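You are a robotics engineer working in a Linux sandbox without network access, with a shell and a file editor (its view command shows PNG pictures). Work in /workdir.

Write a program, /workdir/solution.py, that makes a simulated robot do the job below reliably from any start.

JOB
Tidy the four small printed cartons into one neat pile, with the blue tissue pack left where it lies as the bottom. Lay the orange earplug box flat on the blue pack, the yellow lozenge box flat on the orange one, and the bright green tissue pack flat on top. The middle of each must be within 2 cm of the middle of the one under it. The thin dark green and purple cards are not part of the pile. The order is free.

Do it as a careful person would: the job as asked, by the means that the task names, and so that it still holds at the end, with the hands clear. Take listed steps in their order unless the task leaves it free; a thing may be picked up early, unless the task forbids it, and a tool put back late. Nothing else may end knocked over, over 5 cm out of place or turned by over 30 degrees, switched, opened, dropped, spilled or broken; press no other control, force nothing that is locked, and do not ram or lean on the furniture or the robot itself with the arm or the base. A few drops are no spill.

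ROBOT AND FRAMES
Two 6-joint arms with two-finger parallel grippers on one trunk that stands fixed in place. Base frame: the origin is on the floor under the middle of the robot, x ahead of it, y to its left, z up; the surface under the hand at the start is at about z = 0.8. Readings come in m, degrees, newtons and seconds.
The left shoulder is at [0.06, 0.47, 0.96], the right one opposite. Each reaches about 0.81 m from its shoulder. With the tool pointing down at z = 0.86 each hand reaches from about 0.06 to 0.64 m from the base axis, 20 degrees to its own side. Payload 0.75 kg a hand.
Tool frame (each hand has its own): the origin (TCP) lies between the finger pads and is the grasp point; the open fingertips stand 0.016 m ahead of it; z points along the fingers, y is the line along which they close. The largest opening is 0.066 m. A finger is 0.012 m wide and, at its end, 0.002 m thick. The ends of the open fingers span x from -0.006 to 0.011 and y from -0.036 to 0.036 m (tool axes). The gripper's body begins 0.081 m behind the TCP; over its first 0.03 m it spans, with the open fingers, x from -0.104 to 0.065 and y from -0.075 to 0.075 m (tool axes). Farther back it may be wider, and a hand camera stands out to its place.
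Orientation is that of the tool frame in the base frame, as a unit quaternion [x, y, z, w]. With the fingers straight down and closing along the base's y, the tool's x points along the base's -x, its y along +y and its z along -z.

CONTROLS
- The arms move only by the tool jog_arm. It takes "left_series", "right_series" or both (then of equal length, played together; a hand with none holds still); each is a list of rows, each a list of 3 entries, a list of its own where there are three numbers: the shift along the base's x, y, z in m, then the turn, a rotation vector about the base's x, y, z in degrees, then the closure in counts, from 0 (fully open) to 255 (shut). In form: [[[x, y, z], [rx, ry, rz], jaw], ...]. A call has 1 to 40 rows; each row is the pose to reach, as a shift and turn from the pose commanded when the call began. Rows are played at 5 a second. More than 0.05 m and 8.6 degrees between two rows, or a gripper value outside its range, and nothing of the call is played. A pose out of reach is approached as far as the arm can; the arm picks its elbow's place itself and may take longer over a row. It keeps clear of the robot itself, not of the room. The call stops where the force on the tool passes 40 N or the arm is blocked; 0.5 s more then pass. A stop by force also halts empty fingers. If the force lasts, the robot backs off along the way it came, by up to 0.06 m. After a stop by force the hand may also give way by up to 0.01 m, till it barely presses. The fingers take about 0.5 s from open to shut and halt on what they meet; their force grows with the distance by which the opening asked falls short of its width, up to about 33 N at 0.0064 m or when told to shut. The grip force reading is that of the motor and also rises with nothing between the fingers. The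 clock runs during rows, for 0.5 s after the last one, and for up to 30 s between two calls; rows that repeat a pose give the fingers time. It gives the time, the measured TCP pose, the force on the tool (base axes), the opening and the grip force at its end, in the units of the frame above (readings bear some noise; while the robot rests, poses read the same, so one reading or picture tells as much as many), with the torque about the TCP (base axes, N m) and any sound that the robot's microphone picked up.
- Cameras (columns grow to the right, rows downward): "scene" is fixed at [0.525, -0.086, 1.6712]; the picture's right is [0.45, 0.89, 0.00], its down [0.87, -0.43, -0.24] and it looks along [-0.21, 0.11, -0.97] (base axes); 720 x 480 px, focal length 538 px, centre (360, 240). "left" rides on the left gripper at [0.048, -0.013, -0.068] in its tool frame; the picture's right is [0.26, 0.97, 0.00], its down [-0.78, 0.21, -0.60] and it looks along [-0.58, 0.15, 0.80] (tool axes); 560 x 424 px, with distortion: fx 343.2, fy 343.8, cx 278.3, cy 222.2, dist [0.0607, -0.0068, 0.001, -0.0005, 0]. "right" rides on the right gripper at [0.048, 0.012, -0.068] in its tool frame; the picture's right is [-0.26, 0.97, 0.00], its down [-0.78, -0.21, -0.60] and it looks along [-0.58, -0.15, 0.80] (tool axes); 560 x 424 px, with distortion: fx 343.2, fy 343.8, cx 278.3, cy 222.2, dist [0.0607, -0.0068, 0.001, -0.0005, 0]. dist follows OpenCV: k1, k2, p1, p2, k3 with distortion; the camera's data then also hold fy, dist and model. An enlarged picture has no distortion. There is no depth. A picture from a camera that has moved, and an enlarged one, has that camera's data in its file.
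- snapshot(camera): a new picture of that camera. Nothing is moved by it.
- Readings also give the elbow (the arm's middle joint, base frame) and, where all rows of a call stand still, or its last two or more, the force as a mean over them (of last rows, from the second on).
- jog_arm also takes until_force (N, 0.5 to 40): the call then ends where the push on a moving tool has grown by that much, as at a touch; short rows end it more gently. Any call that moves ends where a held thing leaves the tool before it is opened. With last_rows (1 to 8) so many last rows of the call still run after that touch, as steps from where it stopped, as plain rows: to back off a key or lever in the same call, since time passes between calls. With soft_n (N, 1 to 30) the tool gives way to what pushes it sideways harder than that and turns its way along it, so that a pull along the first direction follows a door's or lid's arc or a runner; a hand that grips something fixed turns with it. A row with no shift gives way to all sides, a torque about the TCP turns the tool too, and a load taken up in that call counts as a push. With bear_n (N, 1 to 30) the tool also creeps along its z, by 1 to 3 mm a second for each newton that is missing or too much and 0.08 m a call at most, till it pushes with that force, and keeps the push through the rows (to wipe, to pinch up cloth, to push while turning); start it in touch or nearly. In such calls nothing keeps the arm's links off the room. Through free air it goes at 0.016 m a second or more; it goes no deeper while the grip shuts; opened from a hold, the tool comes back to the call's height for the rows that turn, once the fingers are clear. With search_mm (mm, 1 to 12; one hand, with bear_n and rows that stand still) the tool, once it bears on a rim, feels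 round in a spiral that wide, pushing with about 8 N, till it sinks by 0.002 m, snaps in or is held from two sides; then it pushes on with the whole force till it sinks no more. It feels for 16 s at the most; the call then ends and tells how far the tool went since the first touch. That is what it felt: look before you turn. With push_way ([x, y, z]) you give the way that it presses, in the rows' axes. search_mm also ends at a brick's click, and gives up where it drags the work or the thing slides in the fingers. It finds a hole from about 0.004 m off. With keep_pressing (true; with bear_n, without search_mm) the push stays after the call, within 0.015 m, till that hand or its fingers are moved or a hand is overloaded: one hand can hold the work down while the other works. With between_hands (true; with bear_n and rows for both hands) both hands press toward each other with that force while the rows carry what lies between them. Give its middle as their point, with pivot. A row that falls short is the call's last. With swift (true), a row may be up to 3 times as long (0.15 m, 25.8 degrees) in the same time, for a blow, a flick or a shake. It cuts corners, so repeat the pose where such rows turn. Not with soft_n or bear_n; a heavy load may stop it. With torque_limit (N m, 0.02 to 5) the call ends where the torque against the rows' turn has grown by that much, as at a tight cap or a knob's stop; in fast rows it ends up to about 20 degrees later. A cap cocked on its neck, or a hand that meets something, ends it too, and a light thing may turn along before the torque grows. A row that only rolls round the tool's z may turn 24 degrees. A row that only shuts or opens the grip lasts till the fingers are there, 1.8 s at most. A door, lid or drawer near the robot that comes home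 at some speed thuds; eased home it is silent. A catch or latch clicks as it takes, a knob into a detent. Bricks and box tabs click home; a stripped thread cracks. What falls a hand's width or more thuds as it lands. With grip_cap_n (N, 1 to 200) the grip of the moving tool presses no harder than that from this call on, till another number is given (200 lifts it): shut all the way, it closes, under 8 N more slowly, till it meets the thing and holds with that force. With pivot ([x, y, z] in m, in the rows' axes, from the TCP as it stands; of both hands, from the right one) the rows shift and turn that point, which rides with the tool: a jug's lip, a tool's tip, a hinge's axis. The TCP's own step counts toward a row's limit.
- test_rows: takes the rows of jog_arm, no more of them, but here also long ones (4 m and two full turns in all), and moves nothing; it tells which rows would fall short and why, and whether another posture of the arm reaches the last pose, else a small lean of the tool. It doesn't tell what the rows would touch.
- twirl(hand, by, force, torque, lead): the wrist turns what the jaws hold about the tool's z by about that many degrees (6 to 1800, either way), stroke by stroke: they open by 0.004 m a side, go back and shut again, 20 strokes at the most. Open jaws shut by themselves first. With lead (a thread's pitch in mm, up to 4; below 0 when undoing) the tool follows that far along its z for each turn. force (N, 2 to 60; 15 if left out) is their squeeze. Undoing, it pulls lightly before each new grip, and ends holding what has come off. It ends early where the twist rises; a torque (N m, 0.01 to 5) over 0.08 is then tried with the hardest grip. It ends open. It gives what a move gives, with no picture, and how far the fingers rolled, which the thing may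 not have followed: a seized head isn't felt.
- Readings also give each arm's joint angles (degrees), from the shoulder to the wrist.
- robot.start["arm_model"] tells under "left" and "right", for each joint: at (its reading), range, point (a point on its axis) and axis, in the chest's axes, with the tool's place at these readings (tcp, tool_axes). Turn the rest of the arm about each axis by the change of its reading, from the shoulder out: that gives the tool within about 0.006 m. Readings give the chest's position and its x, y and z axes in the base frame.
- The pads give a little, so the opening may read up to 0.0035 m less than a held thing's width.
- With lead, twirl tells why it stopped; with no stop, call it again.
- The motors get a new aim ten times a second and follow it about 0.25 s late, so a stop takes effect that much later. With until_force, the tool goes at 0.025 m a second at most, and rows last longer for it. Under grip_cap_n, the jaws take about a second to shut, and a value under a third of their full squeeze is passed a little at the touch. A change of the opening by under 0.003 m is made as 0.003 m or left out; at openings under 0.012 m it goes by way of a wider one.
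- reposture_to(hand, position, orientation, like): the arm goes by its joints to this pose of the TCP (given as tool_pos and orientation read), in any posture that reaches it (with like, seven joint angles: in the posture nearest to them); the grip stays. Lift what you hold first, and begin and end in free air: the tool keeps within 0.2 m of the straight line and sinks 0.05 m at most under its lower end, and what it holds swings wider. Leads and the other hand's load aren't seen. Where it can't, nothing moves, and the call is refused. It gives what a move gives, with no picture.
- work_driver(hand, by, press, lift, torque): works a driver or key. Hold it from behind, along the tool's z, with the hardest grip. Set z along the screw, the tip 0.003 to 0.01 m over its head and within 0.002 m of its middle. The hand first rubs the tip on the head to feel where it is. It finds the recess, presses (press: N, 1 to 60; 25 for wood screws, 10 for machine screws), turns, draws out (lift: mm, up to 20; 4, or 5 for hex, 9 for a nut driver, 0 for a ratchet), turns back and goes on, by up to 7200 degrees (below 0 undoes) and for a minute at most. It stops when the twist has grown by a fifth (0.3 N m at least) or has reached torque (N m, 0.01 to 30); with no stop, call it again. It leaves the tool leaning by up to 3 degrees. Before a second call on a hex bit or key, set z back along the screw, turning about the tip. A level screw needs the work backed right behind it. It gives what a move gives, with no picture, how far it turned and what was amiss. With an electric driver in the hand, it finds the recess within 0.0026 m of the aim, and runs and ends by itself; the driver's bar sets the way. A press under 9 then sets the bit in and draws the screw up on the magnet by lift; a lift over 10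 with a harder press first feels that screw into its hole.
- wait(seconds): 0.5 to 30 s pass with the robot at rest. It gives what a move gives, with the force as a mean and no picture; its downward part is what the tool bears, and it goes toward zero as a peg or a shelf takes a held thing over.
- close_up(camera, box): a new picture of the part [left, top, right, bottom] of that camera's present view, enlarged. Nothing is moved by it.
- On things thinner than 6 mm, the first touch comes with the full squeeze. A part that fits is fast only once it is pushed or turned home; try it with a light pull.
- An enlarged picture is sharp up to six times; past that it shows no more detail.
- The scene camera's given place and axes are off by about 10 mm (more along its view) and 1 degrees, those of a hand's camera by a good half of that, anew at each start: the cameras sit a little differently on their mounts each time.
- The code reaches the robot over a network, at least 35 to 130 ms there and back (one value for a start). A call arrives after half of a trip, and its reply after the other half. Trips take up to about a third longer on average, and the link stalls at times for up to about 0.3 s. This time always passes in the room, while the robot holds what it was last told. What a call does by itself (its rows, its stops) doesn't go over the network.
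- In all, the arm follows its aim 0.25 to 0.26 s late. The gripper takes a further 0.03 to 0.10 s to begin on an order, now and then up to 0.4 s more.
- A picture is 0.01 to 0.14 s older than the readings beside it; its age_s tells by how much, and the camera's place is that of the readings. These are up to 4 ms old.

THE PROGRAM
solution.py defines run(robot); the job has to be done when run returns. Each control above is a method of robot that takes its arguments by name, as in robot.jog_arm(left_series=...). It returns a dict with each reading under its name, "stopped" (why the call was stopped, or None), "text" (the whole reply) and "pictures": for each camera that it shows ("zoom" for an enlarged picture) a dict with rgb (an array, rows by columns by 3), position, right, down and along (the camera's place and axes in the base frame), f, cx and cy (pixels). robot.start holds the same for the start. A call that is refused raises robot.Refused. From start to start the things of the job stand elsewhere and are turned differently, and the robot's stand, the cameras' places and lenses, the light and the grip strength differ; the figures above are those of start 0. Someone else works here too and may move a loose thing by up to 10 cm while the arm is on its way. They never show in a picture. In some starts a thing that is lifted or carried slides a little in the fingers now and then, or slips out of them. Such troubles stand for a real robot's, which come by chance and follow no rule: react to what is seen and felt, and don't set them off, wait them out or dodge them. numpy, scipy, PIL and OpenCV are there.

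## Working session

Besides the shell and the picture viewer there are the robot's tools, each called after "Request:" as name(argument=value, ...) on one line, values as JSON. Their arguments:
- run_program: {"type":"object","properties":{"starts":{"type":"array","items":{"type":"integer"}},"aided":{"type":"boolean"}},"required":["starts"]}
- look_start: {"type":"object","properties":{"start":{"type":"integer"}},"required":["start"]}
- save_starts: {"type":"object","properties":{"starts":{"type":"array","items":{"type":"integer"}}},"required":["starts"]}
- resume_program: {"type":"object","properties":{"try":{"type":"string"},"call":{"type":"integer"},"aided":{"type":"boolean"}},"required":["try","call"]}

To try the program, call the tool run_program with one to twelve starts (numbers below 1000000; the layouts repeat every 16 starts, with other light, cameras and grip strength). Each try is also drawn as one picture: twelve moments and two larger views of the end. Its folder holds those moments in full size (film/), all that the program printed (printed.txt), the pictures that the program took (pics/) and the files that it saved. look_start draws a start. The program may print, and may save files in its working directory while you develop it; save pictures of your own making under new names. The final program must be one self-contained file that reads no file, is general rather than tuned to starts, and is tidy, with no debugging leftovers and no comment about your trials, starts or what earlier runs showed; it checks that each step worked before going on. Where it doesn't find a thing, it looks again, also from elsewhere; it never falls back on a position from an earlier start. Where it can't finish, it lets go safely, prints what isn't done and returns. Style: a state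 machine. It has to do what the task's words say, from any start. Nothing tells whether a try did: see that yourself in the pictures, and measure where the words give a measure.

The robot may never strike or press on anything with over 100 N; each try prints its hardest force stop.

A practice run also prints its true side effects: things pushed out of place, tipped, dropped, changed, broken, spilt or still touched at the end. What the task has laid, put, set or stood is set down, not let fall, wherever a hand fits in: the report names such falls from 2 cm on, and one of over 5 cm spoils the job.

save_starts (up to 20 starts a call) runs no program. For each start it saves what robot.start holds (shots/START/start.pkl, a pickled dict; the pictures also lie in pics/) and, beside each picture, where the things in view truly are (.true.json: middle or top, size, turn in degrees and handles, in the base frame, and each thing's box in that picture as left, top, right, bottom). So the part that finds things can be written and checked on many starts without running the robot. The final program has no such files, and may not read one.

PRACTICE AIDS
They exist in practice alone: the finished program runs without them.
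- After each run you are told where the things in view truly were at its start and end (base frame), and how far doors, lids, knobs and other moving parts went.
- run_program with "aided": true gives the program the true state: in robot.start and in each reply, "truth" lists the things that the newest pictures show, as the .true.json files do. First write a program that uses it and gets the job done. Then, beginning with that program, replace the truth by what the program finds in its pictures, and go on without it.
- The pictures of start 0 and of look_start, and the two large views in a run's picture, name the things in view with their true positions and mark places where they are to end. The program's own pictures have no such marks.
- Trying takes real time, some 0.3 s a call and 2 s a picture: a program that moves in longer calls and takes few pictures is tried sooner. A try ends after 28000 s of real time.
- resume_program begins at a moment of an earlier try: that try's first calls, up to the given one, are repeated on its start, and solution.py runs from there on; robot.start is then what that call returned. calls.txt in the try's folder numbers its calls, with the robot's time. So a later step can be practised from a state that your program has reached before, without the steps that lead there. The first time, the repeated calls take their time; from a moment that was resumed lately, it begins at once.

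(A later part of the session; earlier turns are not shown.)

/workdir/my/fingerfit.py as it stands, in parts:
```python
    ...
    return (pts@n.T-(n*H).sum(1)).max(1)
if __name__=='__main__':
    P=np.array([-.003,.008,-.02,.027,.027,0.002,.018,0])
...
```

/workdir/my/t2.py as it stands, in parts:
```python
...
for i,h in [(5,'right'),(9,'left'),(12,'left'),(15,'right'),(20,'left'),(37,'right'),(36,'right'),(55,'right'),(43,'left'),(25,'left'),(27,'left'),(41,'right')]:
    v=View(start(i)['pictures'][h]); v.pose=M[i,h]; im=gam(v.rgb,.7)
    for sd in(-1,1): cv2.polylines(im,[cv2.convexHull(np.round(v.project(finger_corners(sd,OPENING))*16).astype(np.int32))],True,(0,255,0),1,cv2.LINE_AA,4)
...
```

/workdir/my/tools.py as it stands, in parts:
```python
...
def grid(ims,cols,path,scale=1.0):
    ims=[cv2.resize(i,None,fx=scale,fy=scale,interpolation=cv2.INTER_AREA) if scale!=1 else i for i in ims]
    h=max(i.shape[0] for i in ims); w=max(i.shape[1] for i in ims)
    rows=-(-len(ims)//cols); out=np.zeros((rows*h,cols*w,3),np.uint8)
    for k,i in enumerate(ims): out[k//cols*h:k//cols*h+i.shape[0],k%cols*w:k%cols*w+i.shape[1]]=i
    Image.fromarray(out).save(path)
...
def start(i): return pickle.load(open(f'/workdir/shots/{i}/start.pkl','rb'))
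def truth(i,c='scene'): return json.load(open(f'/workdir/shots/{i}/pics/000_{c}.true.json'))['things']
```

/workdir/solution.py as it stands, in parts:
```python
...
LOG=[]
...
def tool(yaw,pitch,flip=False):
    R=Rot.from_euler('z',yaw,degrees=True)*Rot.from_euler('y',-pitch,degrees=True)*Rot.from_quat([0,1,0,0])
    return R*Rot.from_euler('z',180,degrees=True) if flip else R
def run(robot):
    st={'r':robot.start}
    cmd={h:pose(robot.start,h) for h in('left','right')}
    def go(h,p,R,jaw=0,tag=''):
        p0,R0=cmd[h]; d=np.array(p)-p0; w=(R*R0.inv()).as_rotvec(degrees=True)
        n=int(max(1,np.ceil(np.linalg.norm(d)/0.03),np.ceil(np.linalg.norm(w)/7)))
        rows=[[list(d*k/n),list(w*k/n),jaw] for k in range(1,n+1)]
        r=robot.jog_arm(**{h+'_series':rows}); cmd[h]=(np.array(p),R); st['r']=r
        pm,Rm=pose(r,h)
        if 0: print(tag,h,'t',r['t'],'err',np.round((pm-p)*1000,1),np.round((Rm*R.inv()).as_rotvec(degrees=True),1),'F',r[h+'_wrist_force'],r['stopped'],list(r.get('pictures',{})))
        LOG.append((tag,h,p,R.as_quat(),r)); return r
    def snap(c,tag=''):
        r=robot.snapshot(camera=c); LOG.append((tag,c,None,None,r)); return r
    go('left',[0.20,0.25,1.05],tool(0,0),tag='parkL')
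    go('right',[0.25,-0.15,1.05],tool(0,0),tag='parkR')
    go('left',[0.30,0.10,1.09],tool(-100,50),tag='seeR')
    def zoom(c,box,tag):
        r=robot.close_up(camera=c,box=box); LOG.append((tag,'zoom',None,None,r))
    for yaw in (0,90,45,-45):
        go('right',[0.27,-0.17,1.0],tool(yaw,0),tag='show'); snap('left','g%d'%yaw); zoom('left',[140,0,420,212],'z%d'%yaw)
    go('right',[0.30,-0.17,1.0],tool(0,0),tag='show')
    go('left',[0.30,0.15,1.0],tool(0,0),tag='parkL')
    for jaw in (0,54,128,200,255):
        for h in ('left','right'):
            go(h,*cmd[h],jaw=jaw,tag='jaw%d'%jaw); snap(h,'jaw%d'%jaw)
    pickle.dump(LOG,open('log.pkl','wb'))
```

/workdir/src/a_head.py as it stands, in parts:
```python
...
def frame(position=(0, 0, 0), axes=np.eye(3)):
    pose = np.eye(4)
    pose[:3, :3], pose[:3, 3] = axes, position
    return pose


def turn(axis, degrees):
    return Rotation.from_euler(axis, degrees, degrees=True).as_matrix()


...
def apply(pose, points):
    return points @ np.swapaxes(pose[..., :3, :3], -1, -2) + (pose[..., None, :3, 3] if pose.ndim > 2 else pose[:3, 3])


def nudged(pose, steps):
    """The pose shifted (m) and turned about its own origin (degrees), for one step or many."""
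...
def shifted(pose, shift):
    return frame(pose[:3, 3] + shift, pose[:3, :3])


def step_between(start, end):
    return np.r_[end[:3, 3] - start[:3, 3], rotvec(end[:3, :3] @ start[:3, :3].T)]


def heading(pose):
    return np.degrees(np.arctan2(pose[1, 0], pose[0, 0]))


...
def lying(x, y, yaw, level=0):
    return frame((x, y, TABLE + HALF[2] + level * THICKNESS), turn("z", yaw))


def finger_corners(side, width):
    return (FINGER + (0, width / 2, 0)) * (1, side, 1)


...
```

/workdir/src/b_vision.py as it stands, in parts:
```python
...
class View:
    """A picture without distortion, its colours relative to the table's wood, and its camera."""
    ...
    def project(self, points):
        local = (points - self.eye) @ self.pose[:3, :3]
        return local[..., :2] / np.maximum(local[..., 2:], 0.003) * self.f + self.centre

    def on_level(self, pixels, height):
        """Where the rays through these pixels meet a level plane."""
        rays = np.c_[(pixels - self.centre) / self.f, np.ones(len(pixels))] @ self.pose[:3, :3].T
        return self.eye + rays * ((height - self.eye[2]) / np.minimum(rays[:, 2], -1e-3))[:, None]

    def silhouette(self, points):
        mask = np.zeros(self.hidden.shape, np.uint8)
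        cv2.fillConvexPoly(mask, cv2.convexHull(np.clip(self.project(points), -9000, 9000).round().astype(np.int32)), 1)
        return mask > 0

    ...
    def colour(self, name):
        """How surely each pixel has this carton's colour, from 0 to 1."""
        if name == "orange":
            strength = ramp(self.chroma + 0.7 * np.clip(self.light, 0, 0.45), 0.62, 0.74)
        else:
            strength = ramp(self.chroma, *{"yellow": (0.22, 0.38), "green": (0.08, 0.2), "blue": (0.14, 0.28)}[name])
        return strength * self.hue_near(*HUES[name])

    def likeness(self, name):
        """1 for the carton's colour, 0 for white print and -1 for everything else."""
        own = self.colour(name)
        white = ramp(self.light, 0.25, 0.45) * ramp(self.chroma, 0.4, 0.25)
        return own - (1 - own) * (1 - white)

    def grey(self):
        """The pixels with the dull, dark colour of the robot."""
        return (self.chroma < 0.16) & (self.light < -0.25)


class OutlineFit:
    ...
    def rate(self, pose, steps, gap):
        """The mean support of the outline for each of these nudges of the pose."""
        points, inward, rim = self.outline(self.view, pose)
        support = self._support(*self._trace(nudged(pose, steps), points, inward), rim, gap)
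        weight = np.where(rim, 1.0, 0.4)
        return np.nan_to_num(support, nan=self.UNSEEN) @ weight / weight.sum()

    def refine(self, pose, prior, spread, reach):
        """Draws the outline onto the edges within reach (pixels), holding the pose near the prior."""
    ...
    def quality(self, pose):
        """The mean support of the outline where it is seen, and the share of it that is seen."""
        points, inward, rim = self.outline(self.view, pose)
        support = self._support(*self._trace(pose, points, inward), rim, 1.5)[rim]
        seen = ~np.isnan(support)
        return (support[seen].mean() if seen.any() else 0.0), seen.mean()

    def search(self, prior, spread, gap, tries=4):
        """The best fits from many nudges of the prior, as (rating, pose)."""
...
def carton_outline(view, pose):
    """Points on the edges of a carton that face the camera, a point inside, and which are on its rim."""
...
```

View /workdir/my/a.png

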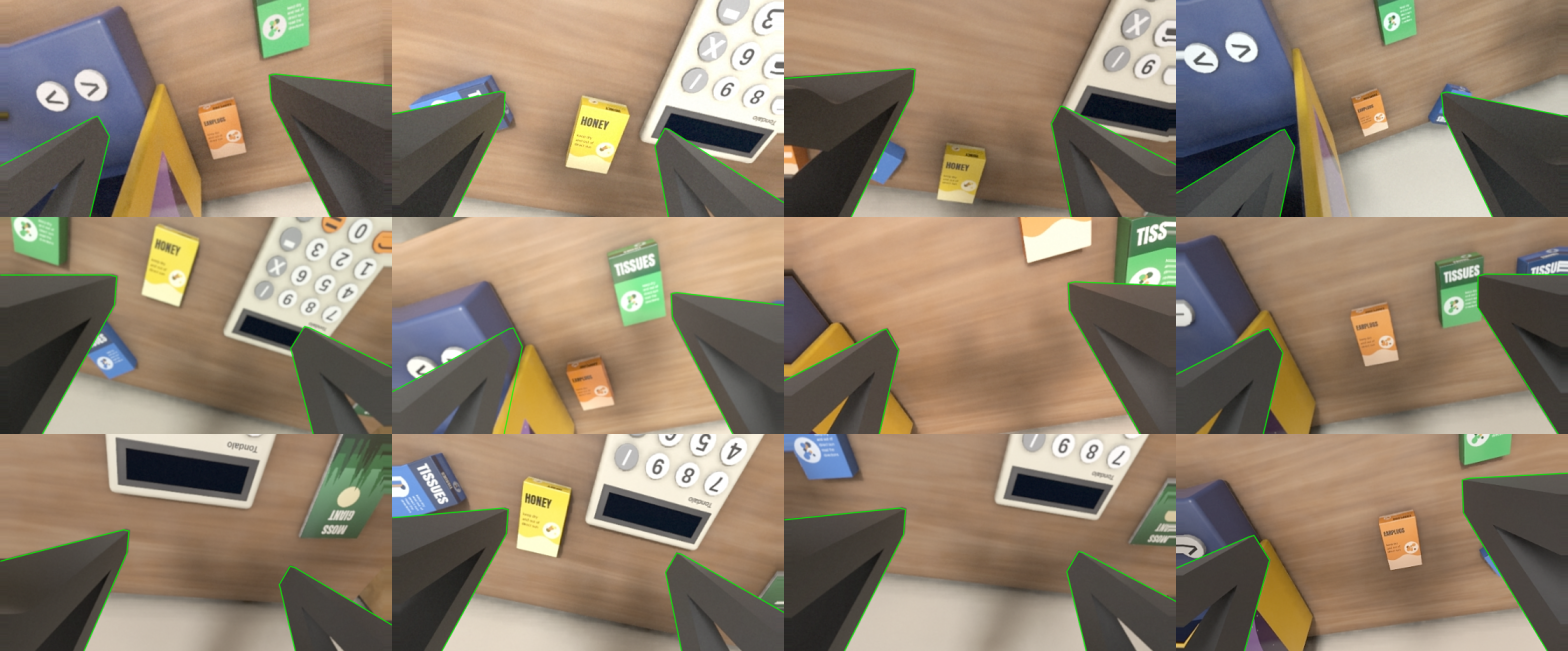

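```bash
cd /workdir; cat > src/c_find.py <<'EOF'

# ---------------------------------------------------------------- finding things

RESTS = (np.eye(3), turn("x", 90), turn("y", 90))  # flat, on a long side, on an end


@dataclass
class Sighting:
    pose: np.ndarray
    support: float  # how well the outline lies on edges
    seen: float  # the share of the outline that is in sight
    fill: float  # how well the carton's colour fills the outline
    cover: float  # the share of that colour nearby that lies within the outline

    @property
    def merit(self):
        return self.support * min(1.0, 0.6 + self.seen / 2) + 0.4 * self.fill + 0.6 * self.cover

    @property
    def sound(self):
        return self.support > 0.6 and self.seen > 0.4 and self.fill > 0.25 and self.cover > 0.8


def corners(pose, grow=0.0):
    return apply(pose, SIGNS * (HALF + grow))


def height_of(pose):
    """How far the carton's middle lies above its lowest corner."""
    return abs(pose[2, :3]) @ HALF


class CartonFit(OutlineFit):
    def __init__(self, view, name, covered=()):
        """covered lists the corners of solids that stand between the camera and the carton."""
        self.likeness, self.own = view.likeness(name), view.colour(name) > 0.5
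        self.hidden = view.hidden | (cv2.morphologyEx(view.grey().astype(np.uint8), cv2.MORPH_OPEN, np.ones((7, 7))) > 0)
        for solid in covered:
            self.hidden |= cv2.dilate(view.silhouette(solid).astype(np.uint8), np.ones((5, 5))) > 0
        super().__init__(view, self.likeness, self.hidden, carton_outline)

    def judge(self, pose):
        inside = self.view.silhouette(corners(pose)) & ~self.hidden
        within = (self.view.silhouette(corners(pose, 0.002)) & self.own & ~self.hidden).sum()
        nearby = (self.view.silhouette(corners(pose, 0.015)) & self.own & ~self.hidden).sum()
        fill = self.likeness[inside].mean() if inside.any() else -1.0
        return Sighting(pose, *self.quality(pose), fill, within / max(nearby, 1))

    def pixels_per_metre(self, pose):
        return self.view.f / np.linalg.norm(pose[:3, 3] - self.view.eye)

    def near(self, prior, spread):
        """The carton's pose where it is known to within spread (three shifts, three turns)."""
        spread = np.array(spread, float)
        gap = np.clip(0.003 * self.pixels_per_metre(prior), 2, 10)
        return self.judge(self.search(prior, spread, gap)[1])

    def patches(self, height):
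        """The places, at this height, of the carton-sized patches of its colour, the largest first."""
        mask = cv2.morphologyEx((self.own & ~self.hidden).astype(np.uint8), cv2.MORPH_CLOSE, np.ones((5, 5)))
        mask = cv2.morphologyEx(mask, cv2.MORPH_OPEN, np.ones((3, 3)))
        _, _, stats, middles = cv2.connectedComponentsWithStats(mask)
        places = self.view.on_level(middles[1:], height)
        areas = stats[1:, cv2.CC_STAT_AREA] * (np.linalg.norm(places - self.view.eye, axis=1) / self.view.f) ** 2
        return [places[k] for k in np.argsort(-areas) if 0.0003 < areas[k] < 0.009]

    def resting(self, place, floor, rest):
        """The best pose near a place for a carton that rests in this way on a floor of this height."""
        span = np.arange(-0.024, 0.025, 0.004)
        steps = np.array([(x, y, 0, 0, 0, 0) for x in span for y in span])
        middle = floor + height_of(frame(axes=rest))
        place = self.view.on_level(self.view.project(place)[None], middle + 0.005)[0]
        gap = max(2.0, 0.0035 * self.pixels_per_metre(frame(place)))
        starts = []
        for yaw in range(0, 180, 10):
            pose = frame((*place[:2], middle), turn("z", yaw) @ rest)
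            rating = self.rate(pose, steps, gap)
            starts.append((rating.max(), nudged(pose, steps[rating.argmax()])))
        starts.sort(key=lambda entry: -entry[0])
        spread = np.array([0.02, 0.02, 0.002, 0.1, 0.1, 20])
        return max((self.judge(self.refine(pose, pose, spread, gap)) for _, pose in starts[:3]), key=lambda s: s.merit)

EOF
cat > my/lib.py <<'EOF'
import sys,glob; sys.path.insert(0,'/workdir/my')
from tools import *
for _f in sorted(glob.glob('/workdir/src/[a-z]_*.py')): exec(compile(open(_f).read(),_f,'exec'))
def tposes(things):
    out={}
    for t in things:
        if 'size' in t and t['size'][2]==.025:
            k={'earplug box':'orange','lozenge box':'yellow'}.get(t['name'],'green' if t['yaw']==90 else 'blue')
            out[k]=lying(*t['centre'][:2],t['yaw']+90)
    return out
def draw(im,v,pose,col=(255,0,255)):
    pts,_,rim=carton_outline(v,pose)
    for p in v.project(apply(pose,pts[:,0])):
        if abs(p).max()<5000: cv2.circle(im,tuple(np.round(p*16).astype(int)),16,col,-1,cv2.LINE_AA,4)
def tool_of(r,h): return frame(r[h+'_tool_pos'],Rot.from_quat(r[h+'_orientation']).as_matrix())
MM=np.array([1e3,1e3,1e3,1,1,1])
EOF
cat > my/t_scene.py <<'EOF'
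from lib import *
import time
ims=[];S=[];t0=time.time()
for i in range(56):
    s=start(i); v=View(s['pictures']['scene']); T=tposes(truth(i)); errs={}
    for name in T:
        fit=CartonFit(v,name)
        ps=[p for p in fit.patches(.82) if .2<p[0]<.7 and abs(p[1])<.33][:3]
        c=[fit.resting(p,TABLE,RESTS[0]) for p in ps]
        if not c: print(i,name,'none'); continue
        b=max(c,key=lambda s:s.merit); errs[name]=((b.pose[:2,3]-T[name][:2,3])*1000,(heading(b.pose)-heading(T[name])+90)%180-90,b)
    med=np.median([e[0] for e in errs.values()],0)
    for name,(e,y,b) in errs.items():
        bad=np.linalg.norm(e-med)>9 or abs(y)>4
        S.append([b.support,b.seen,b.fill,b.cover,np.linalg.norm(e-med),abs(y),*abs(med)])
        if bad or not b.sound:
            print(i,name,np.round(e-med,1),round(y,1),np.round([b.support,b.seen,b.fill,b.cover],2),b.sound)
            im=v.rgb.astype(np.uint8); u=v.project(T[name][:3,3]).astype(int); im=cv2.resize(cv2.getRectSubPix(im,(101,101),tuple(map(float,u))),None,fx=2.5,fy=2.5)
            v2=View(s['pictures']['scene']); v2.centre=(v.centre-u+50.5)*2.5-.5; v2.f*=2.5; draw(im,v2,b.pose); ims.append(im)
print(np.percentile(S,[2,10,50,90,98],axis=0),(time.time()-t0)/56)
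grid(ims[:24],6,'/workdir/my/a.png')
EOF
cd my; python3 t_scene.py
```

```text
1 orange [ 0.2 -1.1] -0.2 [0.85 0.7  0.23 1.  ] False
3 orange [-6.1 14.7] 89.4 [0.88 0.45 0.34 1.  ] True
19 yellow [-1.2 -1.9] 0.2 [0.72 1.   0.23 1.  ] False
19 green [ 1.4 -0.8] 0.6 [0.75 1.   0.21 1.  ] False
30 orange [-0.4  0.2] -0.8 [ 0.71  0.79 -0.08  1.  ] False
34 yellow [-0.6  0.2] -0.4 [0.92 0.71 0.13 1.  ] False
38 yellow [-4.9  2.2] 1.0 [0.94 0.5  0.08 1.  ] False
42 orange [-0.5 -0. ] -0.8 [0.86 0.8  0.21 1.  ] False
43 orange [-1.6 -1.1] -1.2 [0.86 0.7  0.11 1.  ] False
45 orange [-1.6 -2. ] -1.6 [0.85 0.7  0.23 1.  ] False
49 orange [0.8 0.4] 0.1 [0.65 1.   0.11 1.  ] False
51 orange [-1.7 -4.9] 0.7 [0.85 0.61 0.16 1.  ] False
[[ 0.7674  0.625   0.1431  0.9978  0.2089  0.0254  0.3925  0.7408]
 [ 0.8881  0.8036  0.3773  1.      0.5053  0.103   2.2359  2.4116]
 [ 1.      1.      0.5629  1.      1.5926  0.6242  9.339   8.1121]
 [ 1.1128  1.      0.6692  1.      4.1597  1.3845 16.209  23.7809]
 [ 1.1387  1.      0.8002  1.      5.8776  2.2252 23.1067 30.5294]] 0.430711601461683
```

```bash
cd /workdir/my; cat > t_hand.py <<'EOF'
from lib import *
M=pickle.load(open('/workdir/my/mounts.pkl','rb')); ims=[];E=[]
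for i in range(32):
    s=start(i)
    for h in HANDS:
        v=View(s['pictures'][h]); tool=tool_of(s,h); v.pose=tool@M[i,h]
        T=tposes(truth(i)); im=v.rgb.astype(np.uint8); got=[]
        for name in T:
            uv=v.project(corners(T[name]))
            if not((uv>10).all() and (uv<(550,400)).all()): continue
            fit=CartonFit(v,name,[apply(tool,finger_corners(sd,OPENING)) for sd in(-1,1)])
            b=fit.near(T[name],[.015,.015,.01,4,4,4])
            if b.seen<.85: continue
            true_tool=T[name]@np.linalg.inv(b.pose)@tool
            e=step_between(tool,true_tool)*MM; E.append(e)
            if i<20: print(i,h[0],name[:3],'carton err',np.round(step_between(T[name],b.pose)*MM,1),'tool err',np.round(e,1),np.round([b.support,b.fill,b.cover],2))
            draw(im,v,b.pose); got.append(name)
        if got: ims.append(im[:330])
print(np.mean(E,0),np.std(E,0))
grid(ims[:12],4,'/workdir/my/b.png',.7)
EOF
python3 t_hand.py
```

```text
0 l yel carton err [ 7.5 -3.2  2.4  0.3  3.9 -0.7] tool err [-22.5   2.8  -9.8  -0.3  -3.9   0.7] [0.97 0.74 1.  ]
1 l yel carton err [-6.1 -2.6 -1.8 -2.1  5.3  1.3] tool err [-12.   -2.6  -6.8   2.1  -5.3  -1.3] [0.98 0.78 1.  ]
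1 r ora carton err [ 0.8 -6.2 -6.4 -0.4 -2.8 -2.2] tool err [ 8.2  2.  10.   0.4  2.8  2.2] [0.9  0.57 1.  ]
2 l yel carton err [11.3  6.9 -5.6  2.6 -1.3 -6.4] tool err [ 2.3 -3.3 10.5 -2.6  1.3  6.4] [0.97 0.74 1.  ]
3 r ora carton err [14.9  2.   4.5 -1.9  3.3  2. ] tool err [-25.8  -3.5 -12.4   1.9  -3.3  -2. ] [0.89 0.48 1.  ]
4 r ora carton err [-12.2  -2.7  -6.2   0.4  -1.3   1.5] tool err [17.4  5.2  7.  -0.4  1.3 -1.5] [0.95 0.69 1.  ]
5 l yel carton err [-14.9  -8.1  -2.2  -3.1   3.4   2.1] tool err [  4.8   8.3 -13.1   3.1  -3.4  -2.1] [0.91 0.71 1.  ]
5 r ora carton err [-4.1  6.7  4.5 -1.3  7.8  2.1] tool err [-26.   -5.2 -27.7   1.3  -7.8  -2.1] [0.87 0.46 1.  ]
6 l yel carton err [  3.5 -10.4   3.9  -0.3   1.7   0.6] tool err [-8.9 10.9 -8.   0.3 -1.7 -0.6] [0.99 0.82 1.  ]
6 r ora carton err [ 0.7  2.7 -6.5  0.1 -2.8 -1.1] tool err [13.9 -3.7 10.3 -0.1  2.8  1.1] [0.9  0.56 1.  ]
6 r blu carton err [ 3.4  5.  -7.1  0.4  2.  -0.8] tool err [-10.9  -3.9   5.6  -0.4  -2.    0.8] [1.16 0.71 1.  ]
7 l yel carton err [13.5 -5.7  4.6  0.4 -3.4 -2.9] tool err [-7.1 -3.4  7.1 -0.4  3.4  2.9] [0.95 0.78 1.  ]
7 r ora carton err [ 3.2 -9.4 -1.9 -2.5  2.9 -2.2] tool err [-12.   -0.6  -1.1   2.5  -2.9   2.2] [0.92 0.61 1.  ]
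8 l yel carton err [-2.1 11.4 -8.3  1.2  1.6 -0.5] tool err [-2.4 -9.1  4.6 -1.2 -1.6  0.5] [0.96 0.71 1.  ]
8 r ora carton err [-24.1   6.4  -7.5   0.9  10.5   0.5] tool err [-20.7  -0.5 -30.9  -0.9 -10.5  -0.5] [0.85 0.45 1.  ]
8 r blu carton err [-21.3   6.8  -5.6   0.7   3.4   0.3] tool err [ 5.2 -3.3  2.7 -0.7 -3.4 -0.3] [1.   0.56 1.  ]
9 l yel carton err [ 5.5  0.2 -2.2  1.1 -1.5  0.3] tool err [-1.4  3.6  5.5 -1.1  1.5 -0.3] [1.   0.82 1.  ]
9 r ora carton err [-5.9  5.5 -4.5  2.1  4.5 -1.4] tool err [-11.4   0.2  -2.7  -2.1  -4.5   1.4] [0.89 0.56 1.  ]
12 l yel carton err [-0.4  1.1  1.1  0.6  3.3  2.3] tool err [ -9.2   8.2 -11.7  -0.6  -3.3  -2.3] [0.98 0.77 1.  ]
12 r ora carton err [  1.4 -14.6  -3.6   1.7   6.4  -2.8] tool err [-23.7   8.7 -23.3  -1.7  -6.4   2.8] [0.91 0.63 1.  ]
12 r gre carton err [-0.2 -5.4 -7.7  0.8  0.9 -3.5] tool err [-1.7  2.7  6.5 -0.8 -0.9  3.5] [1.   0.57 1.  ]
15 l yel carton err [10.7  6.2 -2.2  2.2  0.2  2.8] tool err [-15.4   8.6   4.8  -2.2  -0.2  -2.8] [0.99 0.8  1.  ]
15 r ora carton err [ 11.9 -21.4  10.6  -1.5   5.    0.3] tool err [-36.8  15.6 -33.4   1.5  -5.   -0.3] [0.96 0.7  1.  ]
16 l yel carton err [ 5.8 -2.4 -4.7 -0.5 -3.2 -1. ] tool err [2.9 0.2 7.3 0.5 3.2 1. ] [0.99 0.72 1.  ]
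16 r ora carton err [-13.4  -1.2 -15.3   1.    8.4   1.5] tool err [-19.1  11.7 -21.   -1.   -8.4  -1.5] [0.94 0.68 1.  ]
16 r gre carton err [-14.4  -3.7  -8.3   2.6   2.1   1.1] tool err [ 5.2 14.7  8.5 -2.6 -2.1 -1.1] [0.95 0.6  1.  ]
17 r ora carton err [ 2.8 -1.9 -5.   1.2 -2.2 -2.1] tool err [ 7.2  5.3  7.1 -1.2  2.2  2.1] [0.92 0.59 1.  ]
18 l yel carton err [10.2  9.3 -6.1  2.7 -1.  -6.3] tool err [ 2.6 -4.9 11.  -2.7  1.   6.3] [0.95 0.7  1.  ]
19 r ora carton err [11.7 -0.6 -0.2 -1.5  1.9  2.2] tool err [-16.7  -0.3  -2.3   1.5  -1.9  -2.2] [0.85 0.38 1.  ]
[-7.9641  2.0469 -4.4882 -0.1672 -2.0816  0.4338] [12.5795  6.9133 12.9274  1.4629  3.4724  2.1746]
```

View /workdir/my/a.png

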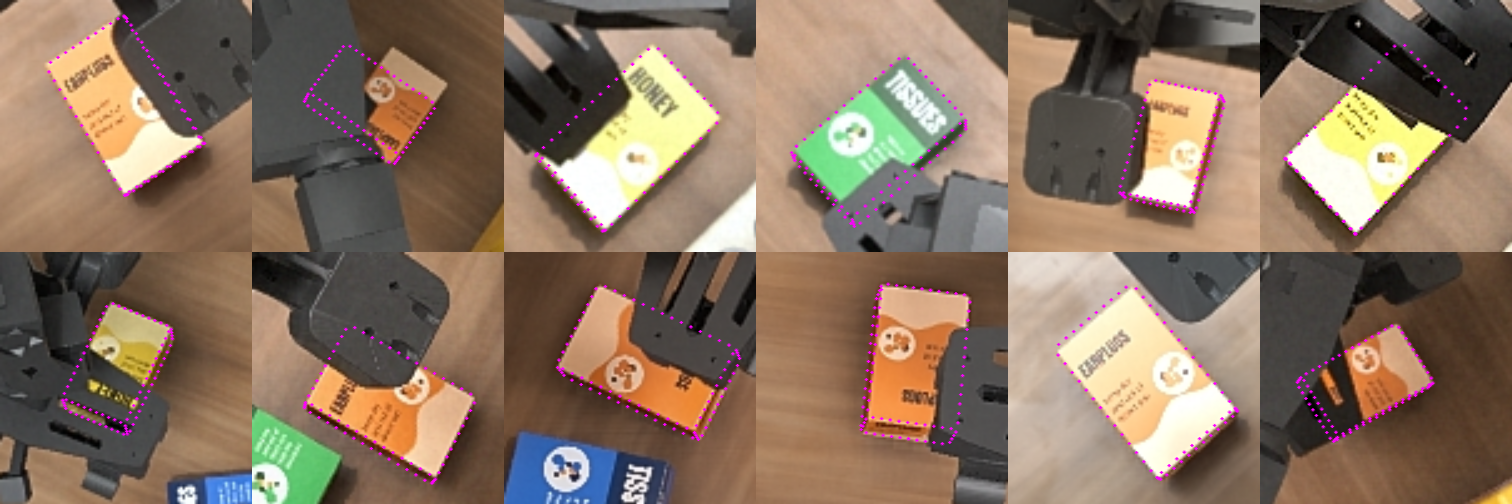

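```bash
cd /workdir/my; cat > t_room.py <<'EOF'
from lib import *
def corrected(i):
    s=start(i); v=View(s['pictures']['scene']); T=tposes(truth(i)); e=[]
    for name in T:
        fit=CartonFit(v,name); b=fit.resting(T[name][:3,3],TABLE,RESTS[0]); b=fit.resting(b.pose[:3,3],TABLE,RESTS[0]); e.append(b.pose[:3,3]-T[name][:3,3])
    v.pose=shifted(v.pose,-np.median(e,0)); return v
def rect(v,f,us,ws):
    U,W=np.meshgrid(us,ws); uv=v.project(f(U,W)).astype(np.float32); return cv2.remap(v.rgb,uv[...,0],uv[...,1],cv2.INTER_LINEAR).astype(np.uint8)
def lines(im,us,ws,step=.05):
    for k,u in enumerate(us):
        if abs(u/step-round(u/step))<1e-4: im[:,k]=im[:,k]//2+np.array([0,127,127],np.uint8); cv2.putText(im,'%.2f'%u,(k+1,12),0,.38,(0,255,255))
    for k,u in enumerate(ws):
        if abs(u/step-round(u/step))<1e-4: im[k]=im[k]//2+np.array([0,127,127],np.uint8); cv2.putText(im,'%.2f'%u,(1,k-2),0,.38,(0,255,255))
    return im
if __name__=='__main__':
    ims=[]
    for i in(9,7,18):
        v=corrected(i); us=np.arange(.2,.7,.001); ws=np.arange(1.28,.76,-.001)
        ims.append(lines(rect(v,lambda U,W:np.dstack([U,U*0-.325,W]),us,ws),us,ws))
    for i in(12,5,10):
        v=corrected(i); us=np.arange(.2,.7,.001); ws=np.arange(.18,-.34,-.001)
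        ims.append(lines(rect(v,lambda U,W:np.dstack([U,W,U*0+.8]),us,ws),us,ws))
    grid(ims,3,'a.png')
    # gripper overlay
    L=pickle.load(open('/workdir/runs/002_start0/log.pkl','rb')); M=pickle.load(open('mounts.pkl','rb')); ims=[]
    boxes=[((-.035,-.075,-.105),(.035,.075,-.081)),((-.112,-.021,-.135),(-.06,.021,-.095)),((.04,.0,-.095),(.067,.03,-.062)),((-.03,-.035,-.2),(.03,.035,-.105))]
    for k,(tag,c,p,R,r) in enumerate(L):
        if tag=='show' or tag=='show90':
            tool=tool_of(r,'right')
            for j in(1,2):
                pic=list(L[k+j][4]['pictures'].values())[0]; v=View(pic)
                if j==1: v.pose=tool_of(r,'left')@M[0,'left']
                u=v.project(apply(tool,np.array([0,0,-.09]))); z=2.0 if j==1 else 1.8; n=int(440/z)
                im=gam(cv2.resize(cv2.getRectSubPix(v.rgb,(n,n),tuple(map(float,u))),None,fx=z,fy=z),.6); v.centre=(v.centre-u+n/2)*z; v.f*=z
                for S in [(np.add(a,b)+SIGNS*np.subtract(b,a))/2 for a,b in boxes]+[finger_corners(sd,.066) for sd in(-1,1)]:
                    cv2.polylines(im,[cv2.convexHull(v.project(apply(tool,S)).round().astype(np.int32))],True,(0,255,0),1)
                ims.append(im)
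    grid(ims,4,'b.png',.9)
EOF
python3 t_room.py
```

```text
(no output)
```

View /workdir/my/a.png

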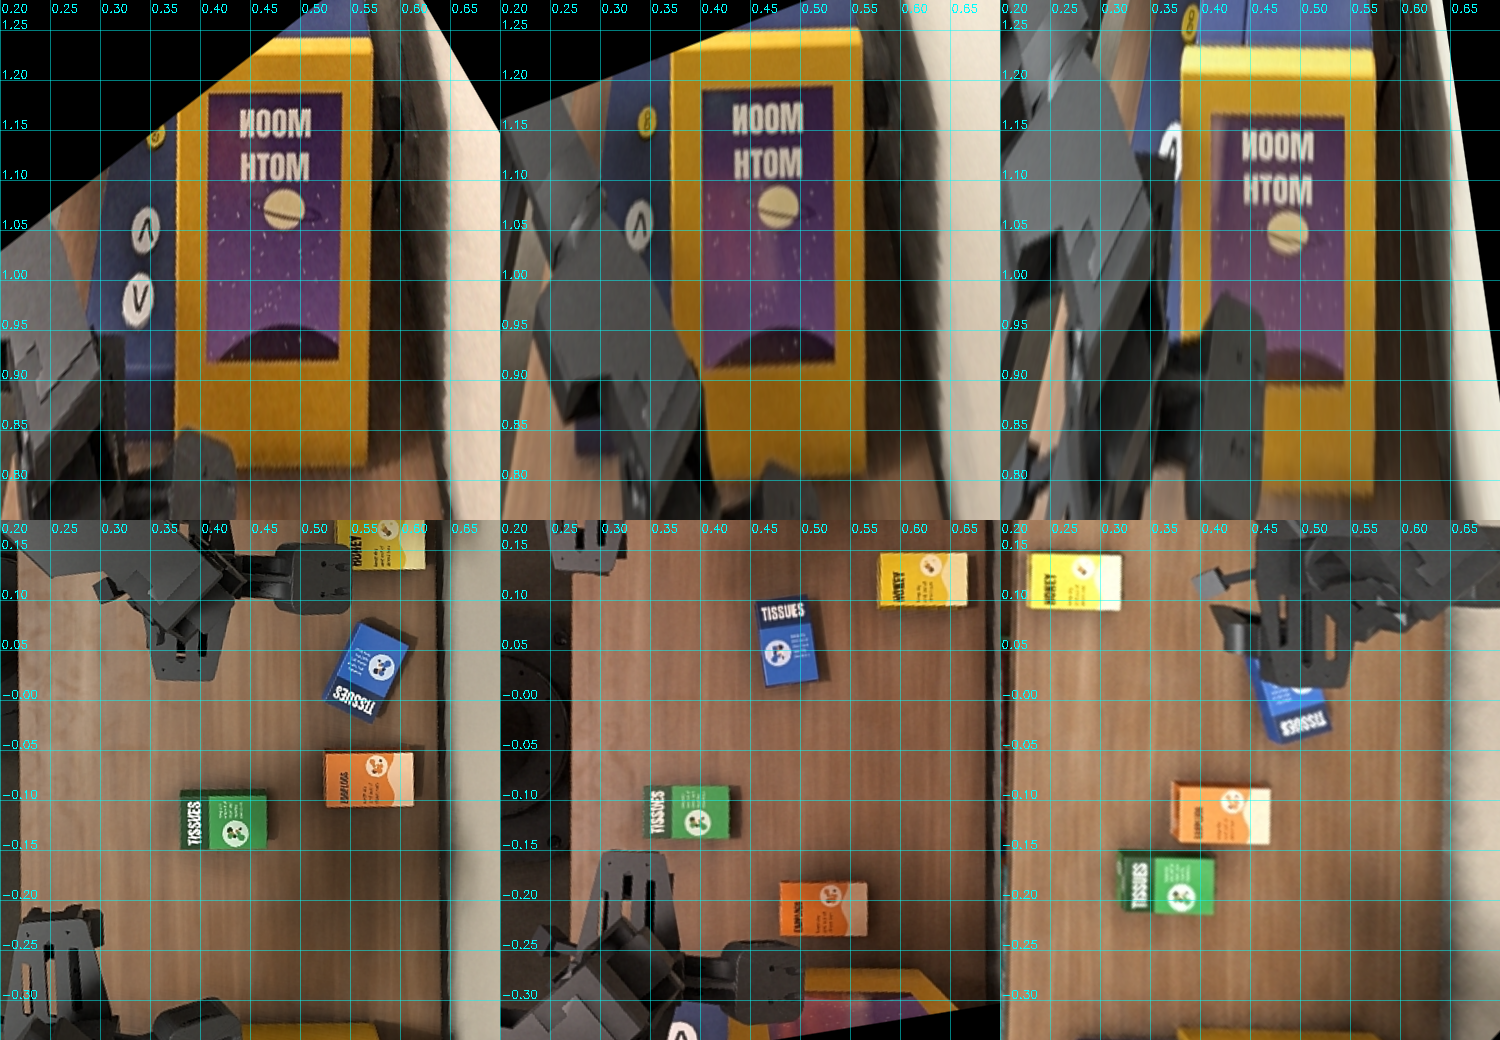

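View /workdir/my/b.png

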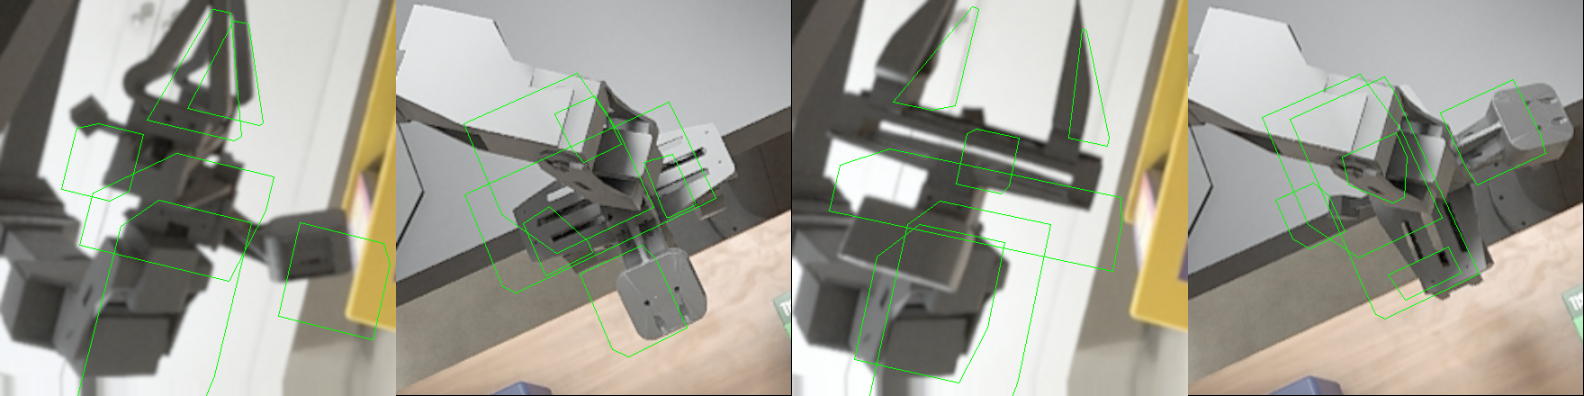

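```bash
cd /workdir; python3 - <<'EOF'
s=open('solution.py').read()
i=s.index("    go('left',[0.20")
s=s[:i]+'''    def step(h,d,n=1,jaw=0,hold=0,**kw):
        d=np.array(d)*1e-3
        rows=[[list(d*k/n),[0,0,0],jaw] for k in list(range(1,n+1))+[n]*hold]
        p0=pose(st['r'],h)[0]
        r=robot.jog_arm(**{h+'_series':rows},**kw); st['r']=r; cmd[h]=(cmd[h][0]+d,cmd[h][1]); LOG.append(('step',h,cmd[h][0],None,r))
        p=pose(r,h)[0]
        print('step',d*1e3,'moved',np.round((p-p0)*1e3,1),'err',np.round((p-cmd[h][0])*1e3,1),'F',r[h+'_wrist_force'],'w',r[h+'_grip_width'],r[h+'_grip_force'],r['stopped'] or '',kw or '')
        return r
    go('left',[0.20,0.25,1.05],tool(0,0),tag='parkL')
    go('right',[0.38,-0.145,0.90],tool(0,20))
    step('right',[0,0,0],3); step('right',[0,0,0],3)
    for d in [[0,-2,0]]*6+[[0,2,0]]*6+[[0,0,2]]*4+[[0,0,-2]]*4+[[-3,0,0]]*3+[[3,0,0]]*3: step('right',d)
    snap('right','hover')
    go('right',[0.398,-0.145,0.85],tool(0,20)); step('right',[0,0,0]); snap('right','hover2')
    go('right',[0.398,-0.145,0.822],tool(0,20)); step('right',[0,0,0]); snap('right','at')
    r=step('right',[0,0,0],2,jaw=255,grip_cap_n=8); print(r['text'][-300:]); step('right',[0,0,0],2,jaw=255); snap('right','shut')
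    step('right',[0,0,40],4,jaw=255); snap('right','up')
    step('right',[0,0,-25],4,jaw=255)
    for k in range(12): step('right',[0,0,-2],1,jaw=255)
    snap('right','down')
    step('right',[0,0,40],4,jaw=255); step('right',[0,0,-15],4,jaw=255); snap('right','up')
    r=step('right',[0,0,-30],15,jaw=255,until_force=4); print(r['text'][-400:]); snap('right','touch')
    step('right',[0,0,0],2,jaw=0); step('right',[0,0,40],4); snap('right','left')
    pickle.dump(LOG,open('log.pkl','wb'))
'''
open('solution.py','w').write(s)
EOF
```

```text
(no output)
```

Request:
run_program(starts=[6], aided=true)

```text
start 6: the program ran to its end; ended at 56 s after 64 calls; force stops 0; side effects: none; picture: runs/006_start6/film.png
truly, at the start (base frame, m): earplug box middle [0.398, -0.145, 0.812], turned 90.0 degrees; tissue pack middle [0.39, 0.0, 0.812], turned 29.0 degrees; lozenge box middle [0.464, 0.121, 0.812], turned 90.0 degrees; tissue pack middle [0.265, -0.103, 0.812], turned 90.0 degrees; calculator minus key middle [0.323, 0.279, 0.824], slid to -0.0 (shut 0.0, open 0.002); calculator times key middle [0.355, 0.279, 0.824], slid to -0.0 (shut 0.0, open 0.002); calculator plus key middle [0.291, 0.279, 0.824], slid to -0.0 (shut 0.0, open 0.002); calculator divide key middle [0.387, 0.279, 0.824], slid to -0.0 (shut 0.0, open 0.002); calculator three key middle [0.323, 0.313, 0.824], slid to -0.0 (shut 0.0, open 0.002); calculator six key middle [0.355, 0.313, 0.824], slid to -0.0 (shut 0.0, open 0.002); calculator equals key middle [0.291, 0.313, 0.824], slid to -0.0 (shut 0.0, open 0.002); calculator nine key middle [0.387, 0.313, 0.824], slid to -0.0 (shut 0.0, open 0.002); calculator middle [0.37, 0.33, 0.811], turned -90.0 degrees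; calculator two key middle [0.323, 0.347, 0.824], slid to -0.0 (shut 0.0, open 0.002); calculator five key middle [0.355, 0.347, 0.824], slid to -0.0 (shut 0.0, open 0.002); calculator zero key middle [0.291, 0.347, 0.824], slid to -0.0 (shut 0.0, open 0.002)
truly, at the end (base frame, m): earplug box middle [0.397, -0.153, 0.812], turned 90.0 degrees; tissue pack middle [0.39, 0.0, 0.812], turned 29.0 degrees; lozenge box middle [0.464, 0.121, 0.812], turned 90.0 degrees; tissue pack middle [0.265, -0.103, 0.812], turned 90.0 degrees; arcade game left button middle [0.335, -0.37, 0.882], slid to -0.0 (shut 0.0, open 0.003); calculator plus key middle [0.291, 0.279, 0.824], slid to -0.0 (shut 0.0, open 0.002); calculator equals key middle [0.291, 0.313, 0.824], slid to -0.0 (shut 0.0, open 0.002); calculator minus key middle [0.323, 0.279, 0.824], slid to -0.0 (shut 0.0, open 0.002); calculator zero key middle [0.291, 0.347, 0.824], slid to -0.0 (shut 0.0, open 0.002); arcade game right button middle [0.335, -0.415, 0.882], slid to -0.0 (shut 0.0, open 0.003); calculator three key middle [0.323, 0.313, 0.824], slid to -0.0 (shut 0.0, open 0.002); calculator two key middle [0.323, 0.347, 0.824], slid to -0.0 (shut 0.0, open 0.002); calculator clear key middle [0.291, 0.381, 0.824], slid to -0.0 (shut 0.0, open 0.002); calculator times key middle [0.355, 0.279, 0.824], slid to -0.0 (shut 0.0, open 0.002); calculator six key middle [0.355, 0.313, 0.824], slid to -0.0 (shut 0.0, open 0.002); calculator one key middle [0.323, 0.381, 0.824], slid to -0.0 (shut 0.0, open 0.002)
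truly, parts that move: calculator minus key slides from 0 (shut) to 2 (open) mm: -0 at the start, -0 to -0 on the way, -0 at the end; calculator times key slides from 0 (shut) to 2 (open) mm: -0 at the start, -0 to -0 on the way, -0 at the end; calculator plus key slides from 0 (shut) to 2 (open) mm: -0 at the start, -0 to -0 on the way, -0 at the end; calculator divide key slides from 0 (shut) to 2 (open) mm: -0 at the start, -0 to -0 on the way, -0 at the end; calculator three key slides from 0 (shut) to 2 (open) mm: -0 at the start, -0 to -0 on the way, -0 at the end; calculator six key slides from 0 (shut) to 2 (open) mm: -0 at the start, -0 to -0 on the way, -0 at the end; calculator equals key slides from 0 (shut) to 2 (open) mm: -0 at the start, -0 to -0 on the way, -0 at the end; calculator nine key slides from 0 (shut) to 2 (open) mm: -0 at the start, -0 to -0 on the way, -0 at the end
ved [0. 0. 0.] err [-1.9 -2.5  3.6] F [-1.9, -0.9, 3.5] w 0.0508 7.1  
step [ 0.  0. 40.] moved [-4.9 -5.  19.5] err [ -6.8  -7.5 -16.9] F [-1.5, -1.8, -10.2] w 0.0508 6.6  
step [  0.   0. -25.] moved [ 5.5  5.  -2.1] err [-1.3 -2.5  6. ] F [2.9, 3.4, 7.4] w 0.0508 6.9  
step [ 0.  0. -2.] moved [ 0.  -0.1 -1.7] err [-1.3 -2.6  6.3] F [1.7, 2.8, 6.1] w 0.0508 6.9  
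step [ 0.  0. -2.] moved [ 0.3  0.5 -2.4] err [-1.  -2.1  5.9] F [2.5, 3.3, 6.9] w 0.0508 6.8  
step [ 0.  0. -2.] moved [ 0.  -0.1 -1.9] err [-1.  -2.2  6. ] F [2.1, 3.1, 6.3] w 0.0508 6.9  
step [ 0.  0. -2.] moved [ 0.2  0.  -2.1] err [-0.8 -2.2  5.9] F [1.0, 2.8, 5.9] w 0.0508 6.9  
step [ 0.  0. -2.] moved [-0.1 -0.2 -1.8] err [-0.9 -2.4  6.1] F [2.0, 2.6, 6.4] w 0.0508 6.9  
step [ 0.  0. -2.] moved [-0.3 -0.4 -1.8] err [-1.2 -2.8  6.3] F [2.9, 2.9, 6.4] w 0.0508 6.9  
step [ 0.  0. -2.] moved [-0.3  0.  -3.1] err [-1.5 -2.8  5.2] F [0.4, 0.5, 5.0] w 0.0508 6.8  
step [ 0.  0. -2.] moved [ 0.3  0.2 -1.2] err [-1.2 -2.6  6. ] F [1.4, 1.7, 6.3] w 0.0508 6.7  
step [ 0.  0. -2.] moved [ 0.3  0.2 -1. ] err [-0.9 -2.4  7. ] F [2.9, 3.1, 6.4] w 0.0508 7.3  
step [ 0.  0. -2.] moved [ 0.2  0.1 -0.7] err [-0.7 -2.3  8.3] F [1.0, 2.5, 11.7] w 0.0508 6.8  
step [ 0.  0. -2.] moved [ 0.4  0.3 -0.2] err [-0.3 -2.  10.1] F [-0.1, 0.6, 11.5] w 0.0508 7.5  
step [ 0.  0. -2.] moved [ 0.5  0.4 -0.7] err [ 0.2 -1.6 11.4] F [0.7, 0.6, 13.2] w 0.0512 7.7  
step [ 0.  0. 40.] moved [-6.  -6.1 13. ] err [ -5.8  -7.7 -15.6] F [-1.1, -2.4, -8.9] w 0.0508 6.8  
step [  0.   0. -15.] moved [3.8 4.4 1.4] err [-2.  -3.3  0.8] F [4.2, 6.9, 3.1] w 0.0508 6.9  
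step [  0.   0. -30.] moved [-0.5 -0.1 -1.8] err [-2.5 -3.4 29. ] F [-0.6, -1.0, -3.2] w 0.0508 6.7 stopped in row 5 (right hand): the force on the tool changed by as much as was asked; the commanded pose now lies on the row's line, as far along as the tool got {'until_force': 4}
8, 0.0, 102.8, -23.1, 41.6, 66.2]
right_elbow: [0.1749, -0.3319, 1.207]
right joints allow a turn about the tool's z of: [110.0, -240.0]
chest position: [0.0001, 0.0, 0.9599]
chest axes: [[1.0, 0.0, 0.0], [0.0, 1.0, 0.0], [0.0, 0.0, 1.0]]
stopped in row 5 (right hand): the force on the tool changed by as much as was asked; the commanded pose now lies on the row's line, as far along as the tool got
step [0. 0. 0.] moved [-0.2 -0.4  0. ] err [-2.7 -3.8 29. ] F [3.4, 2.8, -2.8] w 0.066 0.0  
step [ 0.  0. 40.] moved [-2.3 -3.2 28.2] err [-5.  -7.  17.2] F [0.2, -3.3, -10.3] w 0.066 0.0
```

```bash
cd /workdir; head -31 runs/006_start6/printed.txt | cut -c1-110 | sed 's/step //; s/w 0.06.*//' ; python3 -c "
import sys; sys.path.insert(0,'my')
from tools import *
L=pickle.load(open('runs/006_start6/log.pkl','rb'))
ims=[]
for tag,c,p,R,r in L:
    for k,v in r['pictures'].items():
        ims.append(v['rgb']); print(tag,[(t['centre'],t['tilt']) for t in r['truth'] if t['name']=='earplug box'] if isinstance(r['truth'],list) else r['truth'].keys())
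grid(ims[:6]+ims[-2:],4,'my/a.png',.7)
"
```

```text
[0. 0. 0.] moved [ 0.3 -0.3 -2.1] err [-0.6 -2.6  5.3] F [2.5, 0.6, 7.0] 
[0. 0. 0.] moved [-0.2 -0.1 -0.4] err [-0.8 -2.7  4.9] F [1.2, 1.3, 6.1] 
[ 0. -2.  0.] moved [-0.7 -0.9 -1.1] err [-1.5 -1.6  3.8] F [3.6, 5.2, 5.6] 
[ 0. -2.  0.] moved [-0.8 -1.2 -1.9] err [-2.3 -0.8  1.9] F [4.0, 5.9, 3.9] 
[ 0. -2.  0.] moved [ 0.1 -2.4 -2.2] err [-2.2 -1.2 -0.3] F [3.3, 7.1, 3.6] 
[ 0. -2.  0.] moved [-1.  -2.4 -2.5] err [-3.2 -1.6 -2.8] F [5.9, 9.9, 2.0] 
[ 0. -2.  0.] moved [ 0.7 -1.6 -1.1] err [-2.5 -1.2 -3.9] F [6.6, 9.6, 1.0] 
[ 0. -2.  0.] moved [-1.  -2.4 -2. ] err [-3.5 -1.6 -5.9] F [8.4, 11.6, -0.2] 
[0. 2. 0.] moved [ 0.  -0.2 -0.1] err [-3.5 -3.8 -6. ] F [3.5, 4.9, -2.1] 
[0. 2. 0.] moved [0.  0.1 0.1] err [-3.5 -5.7 -5.9] F [0.6, -0.3, -2.9] 
[0. 2. 0.] moved [0.5 1.6 1.3] err [-3.  -6.1 -4.6] F [-4.9, -8.6, -3.7] 
[0. 2. 0.] moved [-0.4  3.   2.1] err [-3.4 -5.1 -2.5] F [-6.1, -10.2, -3.2] 
[0. 2. 0.] moved [0.2 1.9 1.6] err [-3.2 -5.2 -0.9] F [-7.0, -11.1, -3.0] 
[0. 2. 0.] moved [0.2 2.3 1.7] err [-3.  -4.9  0.8] F [-8.8, -13.0, -1.9] 
[0. 0. 2.] moved [ 0.4 -0.1  1.5] err [-2.6 -5.   0.3] F [-8.6, -11.8, -1.9] 
[0. 0. 2.] moved [-0.2 -0.3  0.4] err [-2.8 -5.3 -1.3] F [-7.8, -11.5, -3.2] 
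[0. 0. 2.] moved [-0.1  0.5  1. ] err [-2.9 -4.8 -2.3] F [-6.3, -9.6, -3.7] 
[0. 0. 2.] moved [0.2 0.  0.6] err [-2.7 -4.8 -3.7] F [-6.4, -9.1, -4.3] 
[ 0.  0. -2.] moved [0.  0.1 0.2] err [-2.7 -4.7 -1.5] F [-4.9, -6.5, -0.7] 
[ 0.  0. -2.] moved [0.1 0.5 0.4] err [-2.6 -4.2  0.9] F [-0.1, -1.9, 3.3] 
[ 0.  0. -2.] moved [ 0.7  1.1 -0.1] err [-1.9 -3.1  2.8] F [1.5, 0.9, 4.7] 
[ 0.  0. -2.] moved [0.6 0.9 0.3] err [-1.3 -2.2  5.1] F [1.6, 1.6, 5.5] 
[-3.  0.  0.] moved [-1.7  0.1 -1.4] err [ 0.  -2.1  3.7] F [3.9, 3.9, 4.9] 
[-3.  0.  0.] moved [-3.7 -0.1 -2.7] err [-0.7 -2.2  1. ] F [4.0, 6.1, 3.6] 
[-3.  0.  0.] moved [-2.7 -0.4 -2.3] err [-0.4 -2.6 -1.3] F [7.0, 7.3, 3.4] 
[3. 0. 0.] moved [-0.8 -0.2 -0.3] err [-4.2 -2.8 -1.6] F [-2.8, -2.3, 0.2] 
[3. 0. 0.] moved [ 1.8 -1.4  0. ] err [-5.4 -4.2 -1.6] F [-7.5, -8.2, -1.4] 
[3. 0. 0.] moved [3.2 0.  1.9] err [-5.2 -4.2  0.3] F [-8.2, -10.6, -1.0] 
[0. 0. 0.] moved [ 0.4  0.  -1.4] err [-3.3 -2.8  3.2] F [-2.3, -1.7, 4.9] 
[0. 0. 0.] moved [ 0.  -0.4 -1.9] err [-2.5 -2.3  4.3] F [-0.8, 0.6, 6.6] 
[0. 0. 0.] moved [ 0.6 -0.2 -0.7] err [-1.9 -2.5  3.6] F [-0.7, -0.7, 4.9] w 0.0508 7.0  {'grip_cap_n': 8
hover [([0.398, -0.145, 0.812], 0)]
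hover2 [([0.398, -0.145, 0.812], 0)]
at [([0.398, -0.145, 0.812], 0)]
shut [([0.398, -0.151, 0.812], 0)]
up [([0.393, -0.157, 0.832], 1)]
down [([0.4, -0.15, 0.812], 0)]
up [([0.398, -0.152, 0.828], 1)]
touch [([0.397, -0.152, 0.826], 1)]
left [([0.397, -0.153, 0.812], 0)]
```

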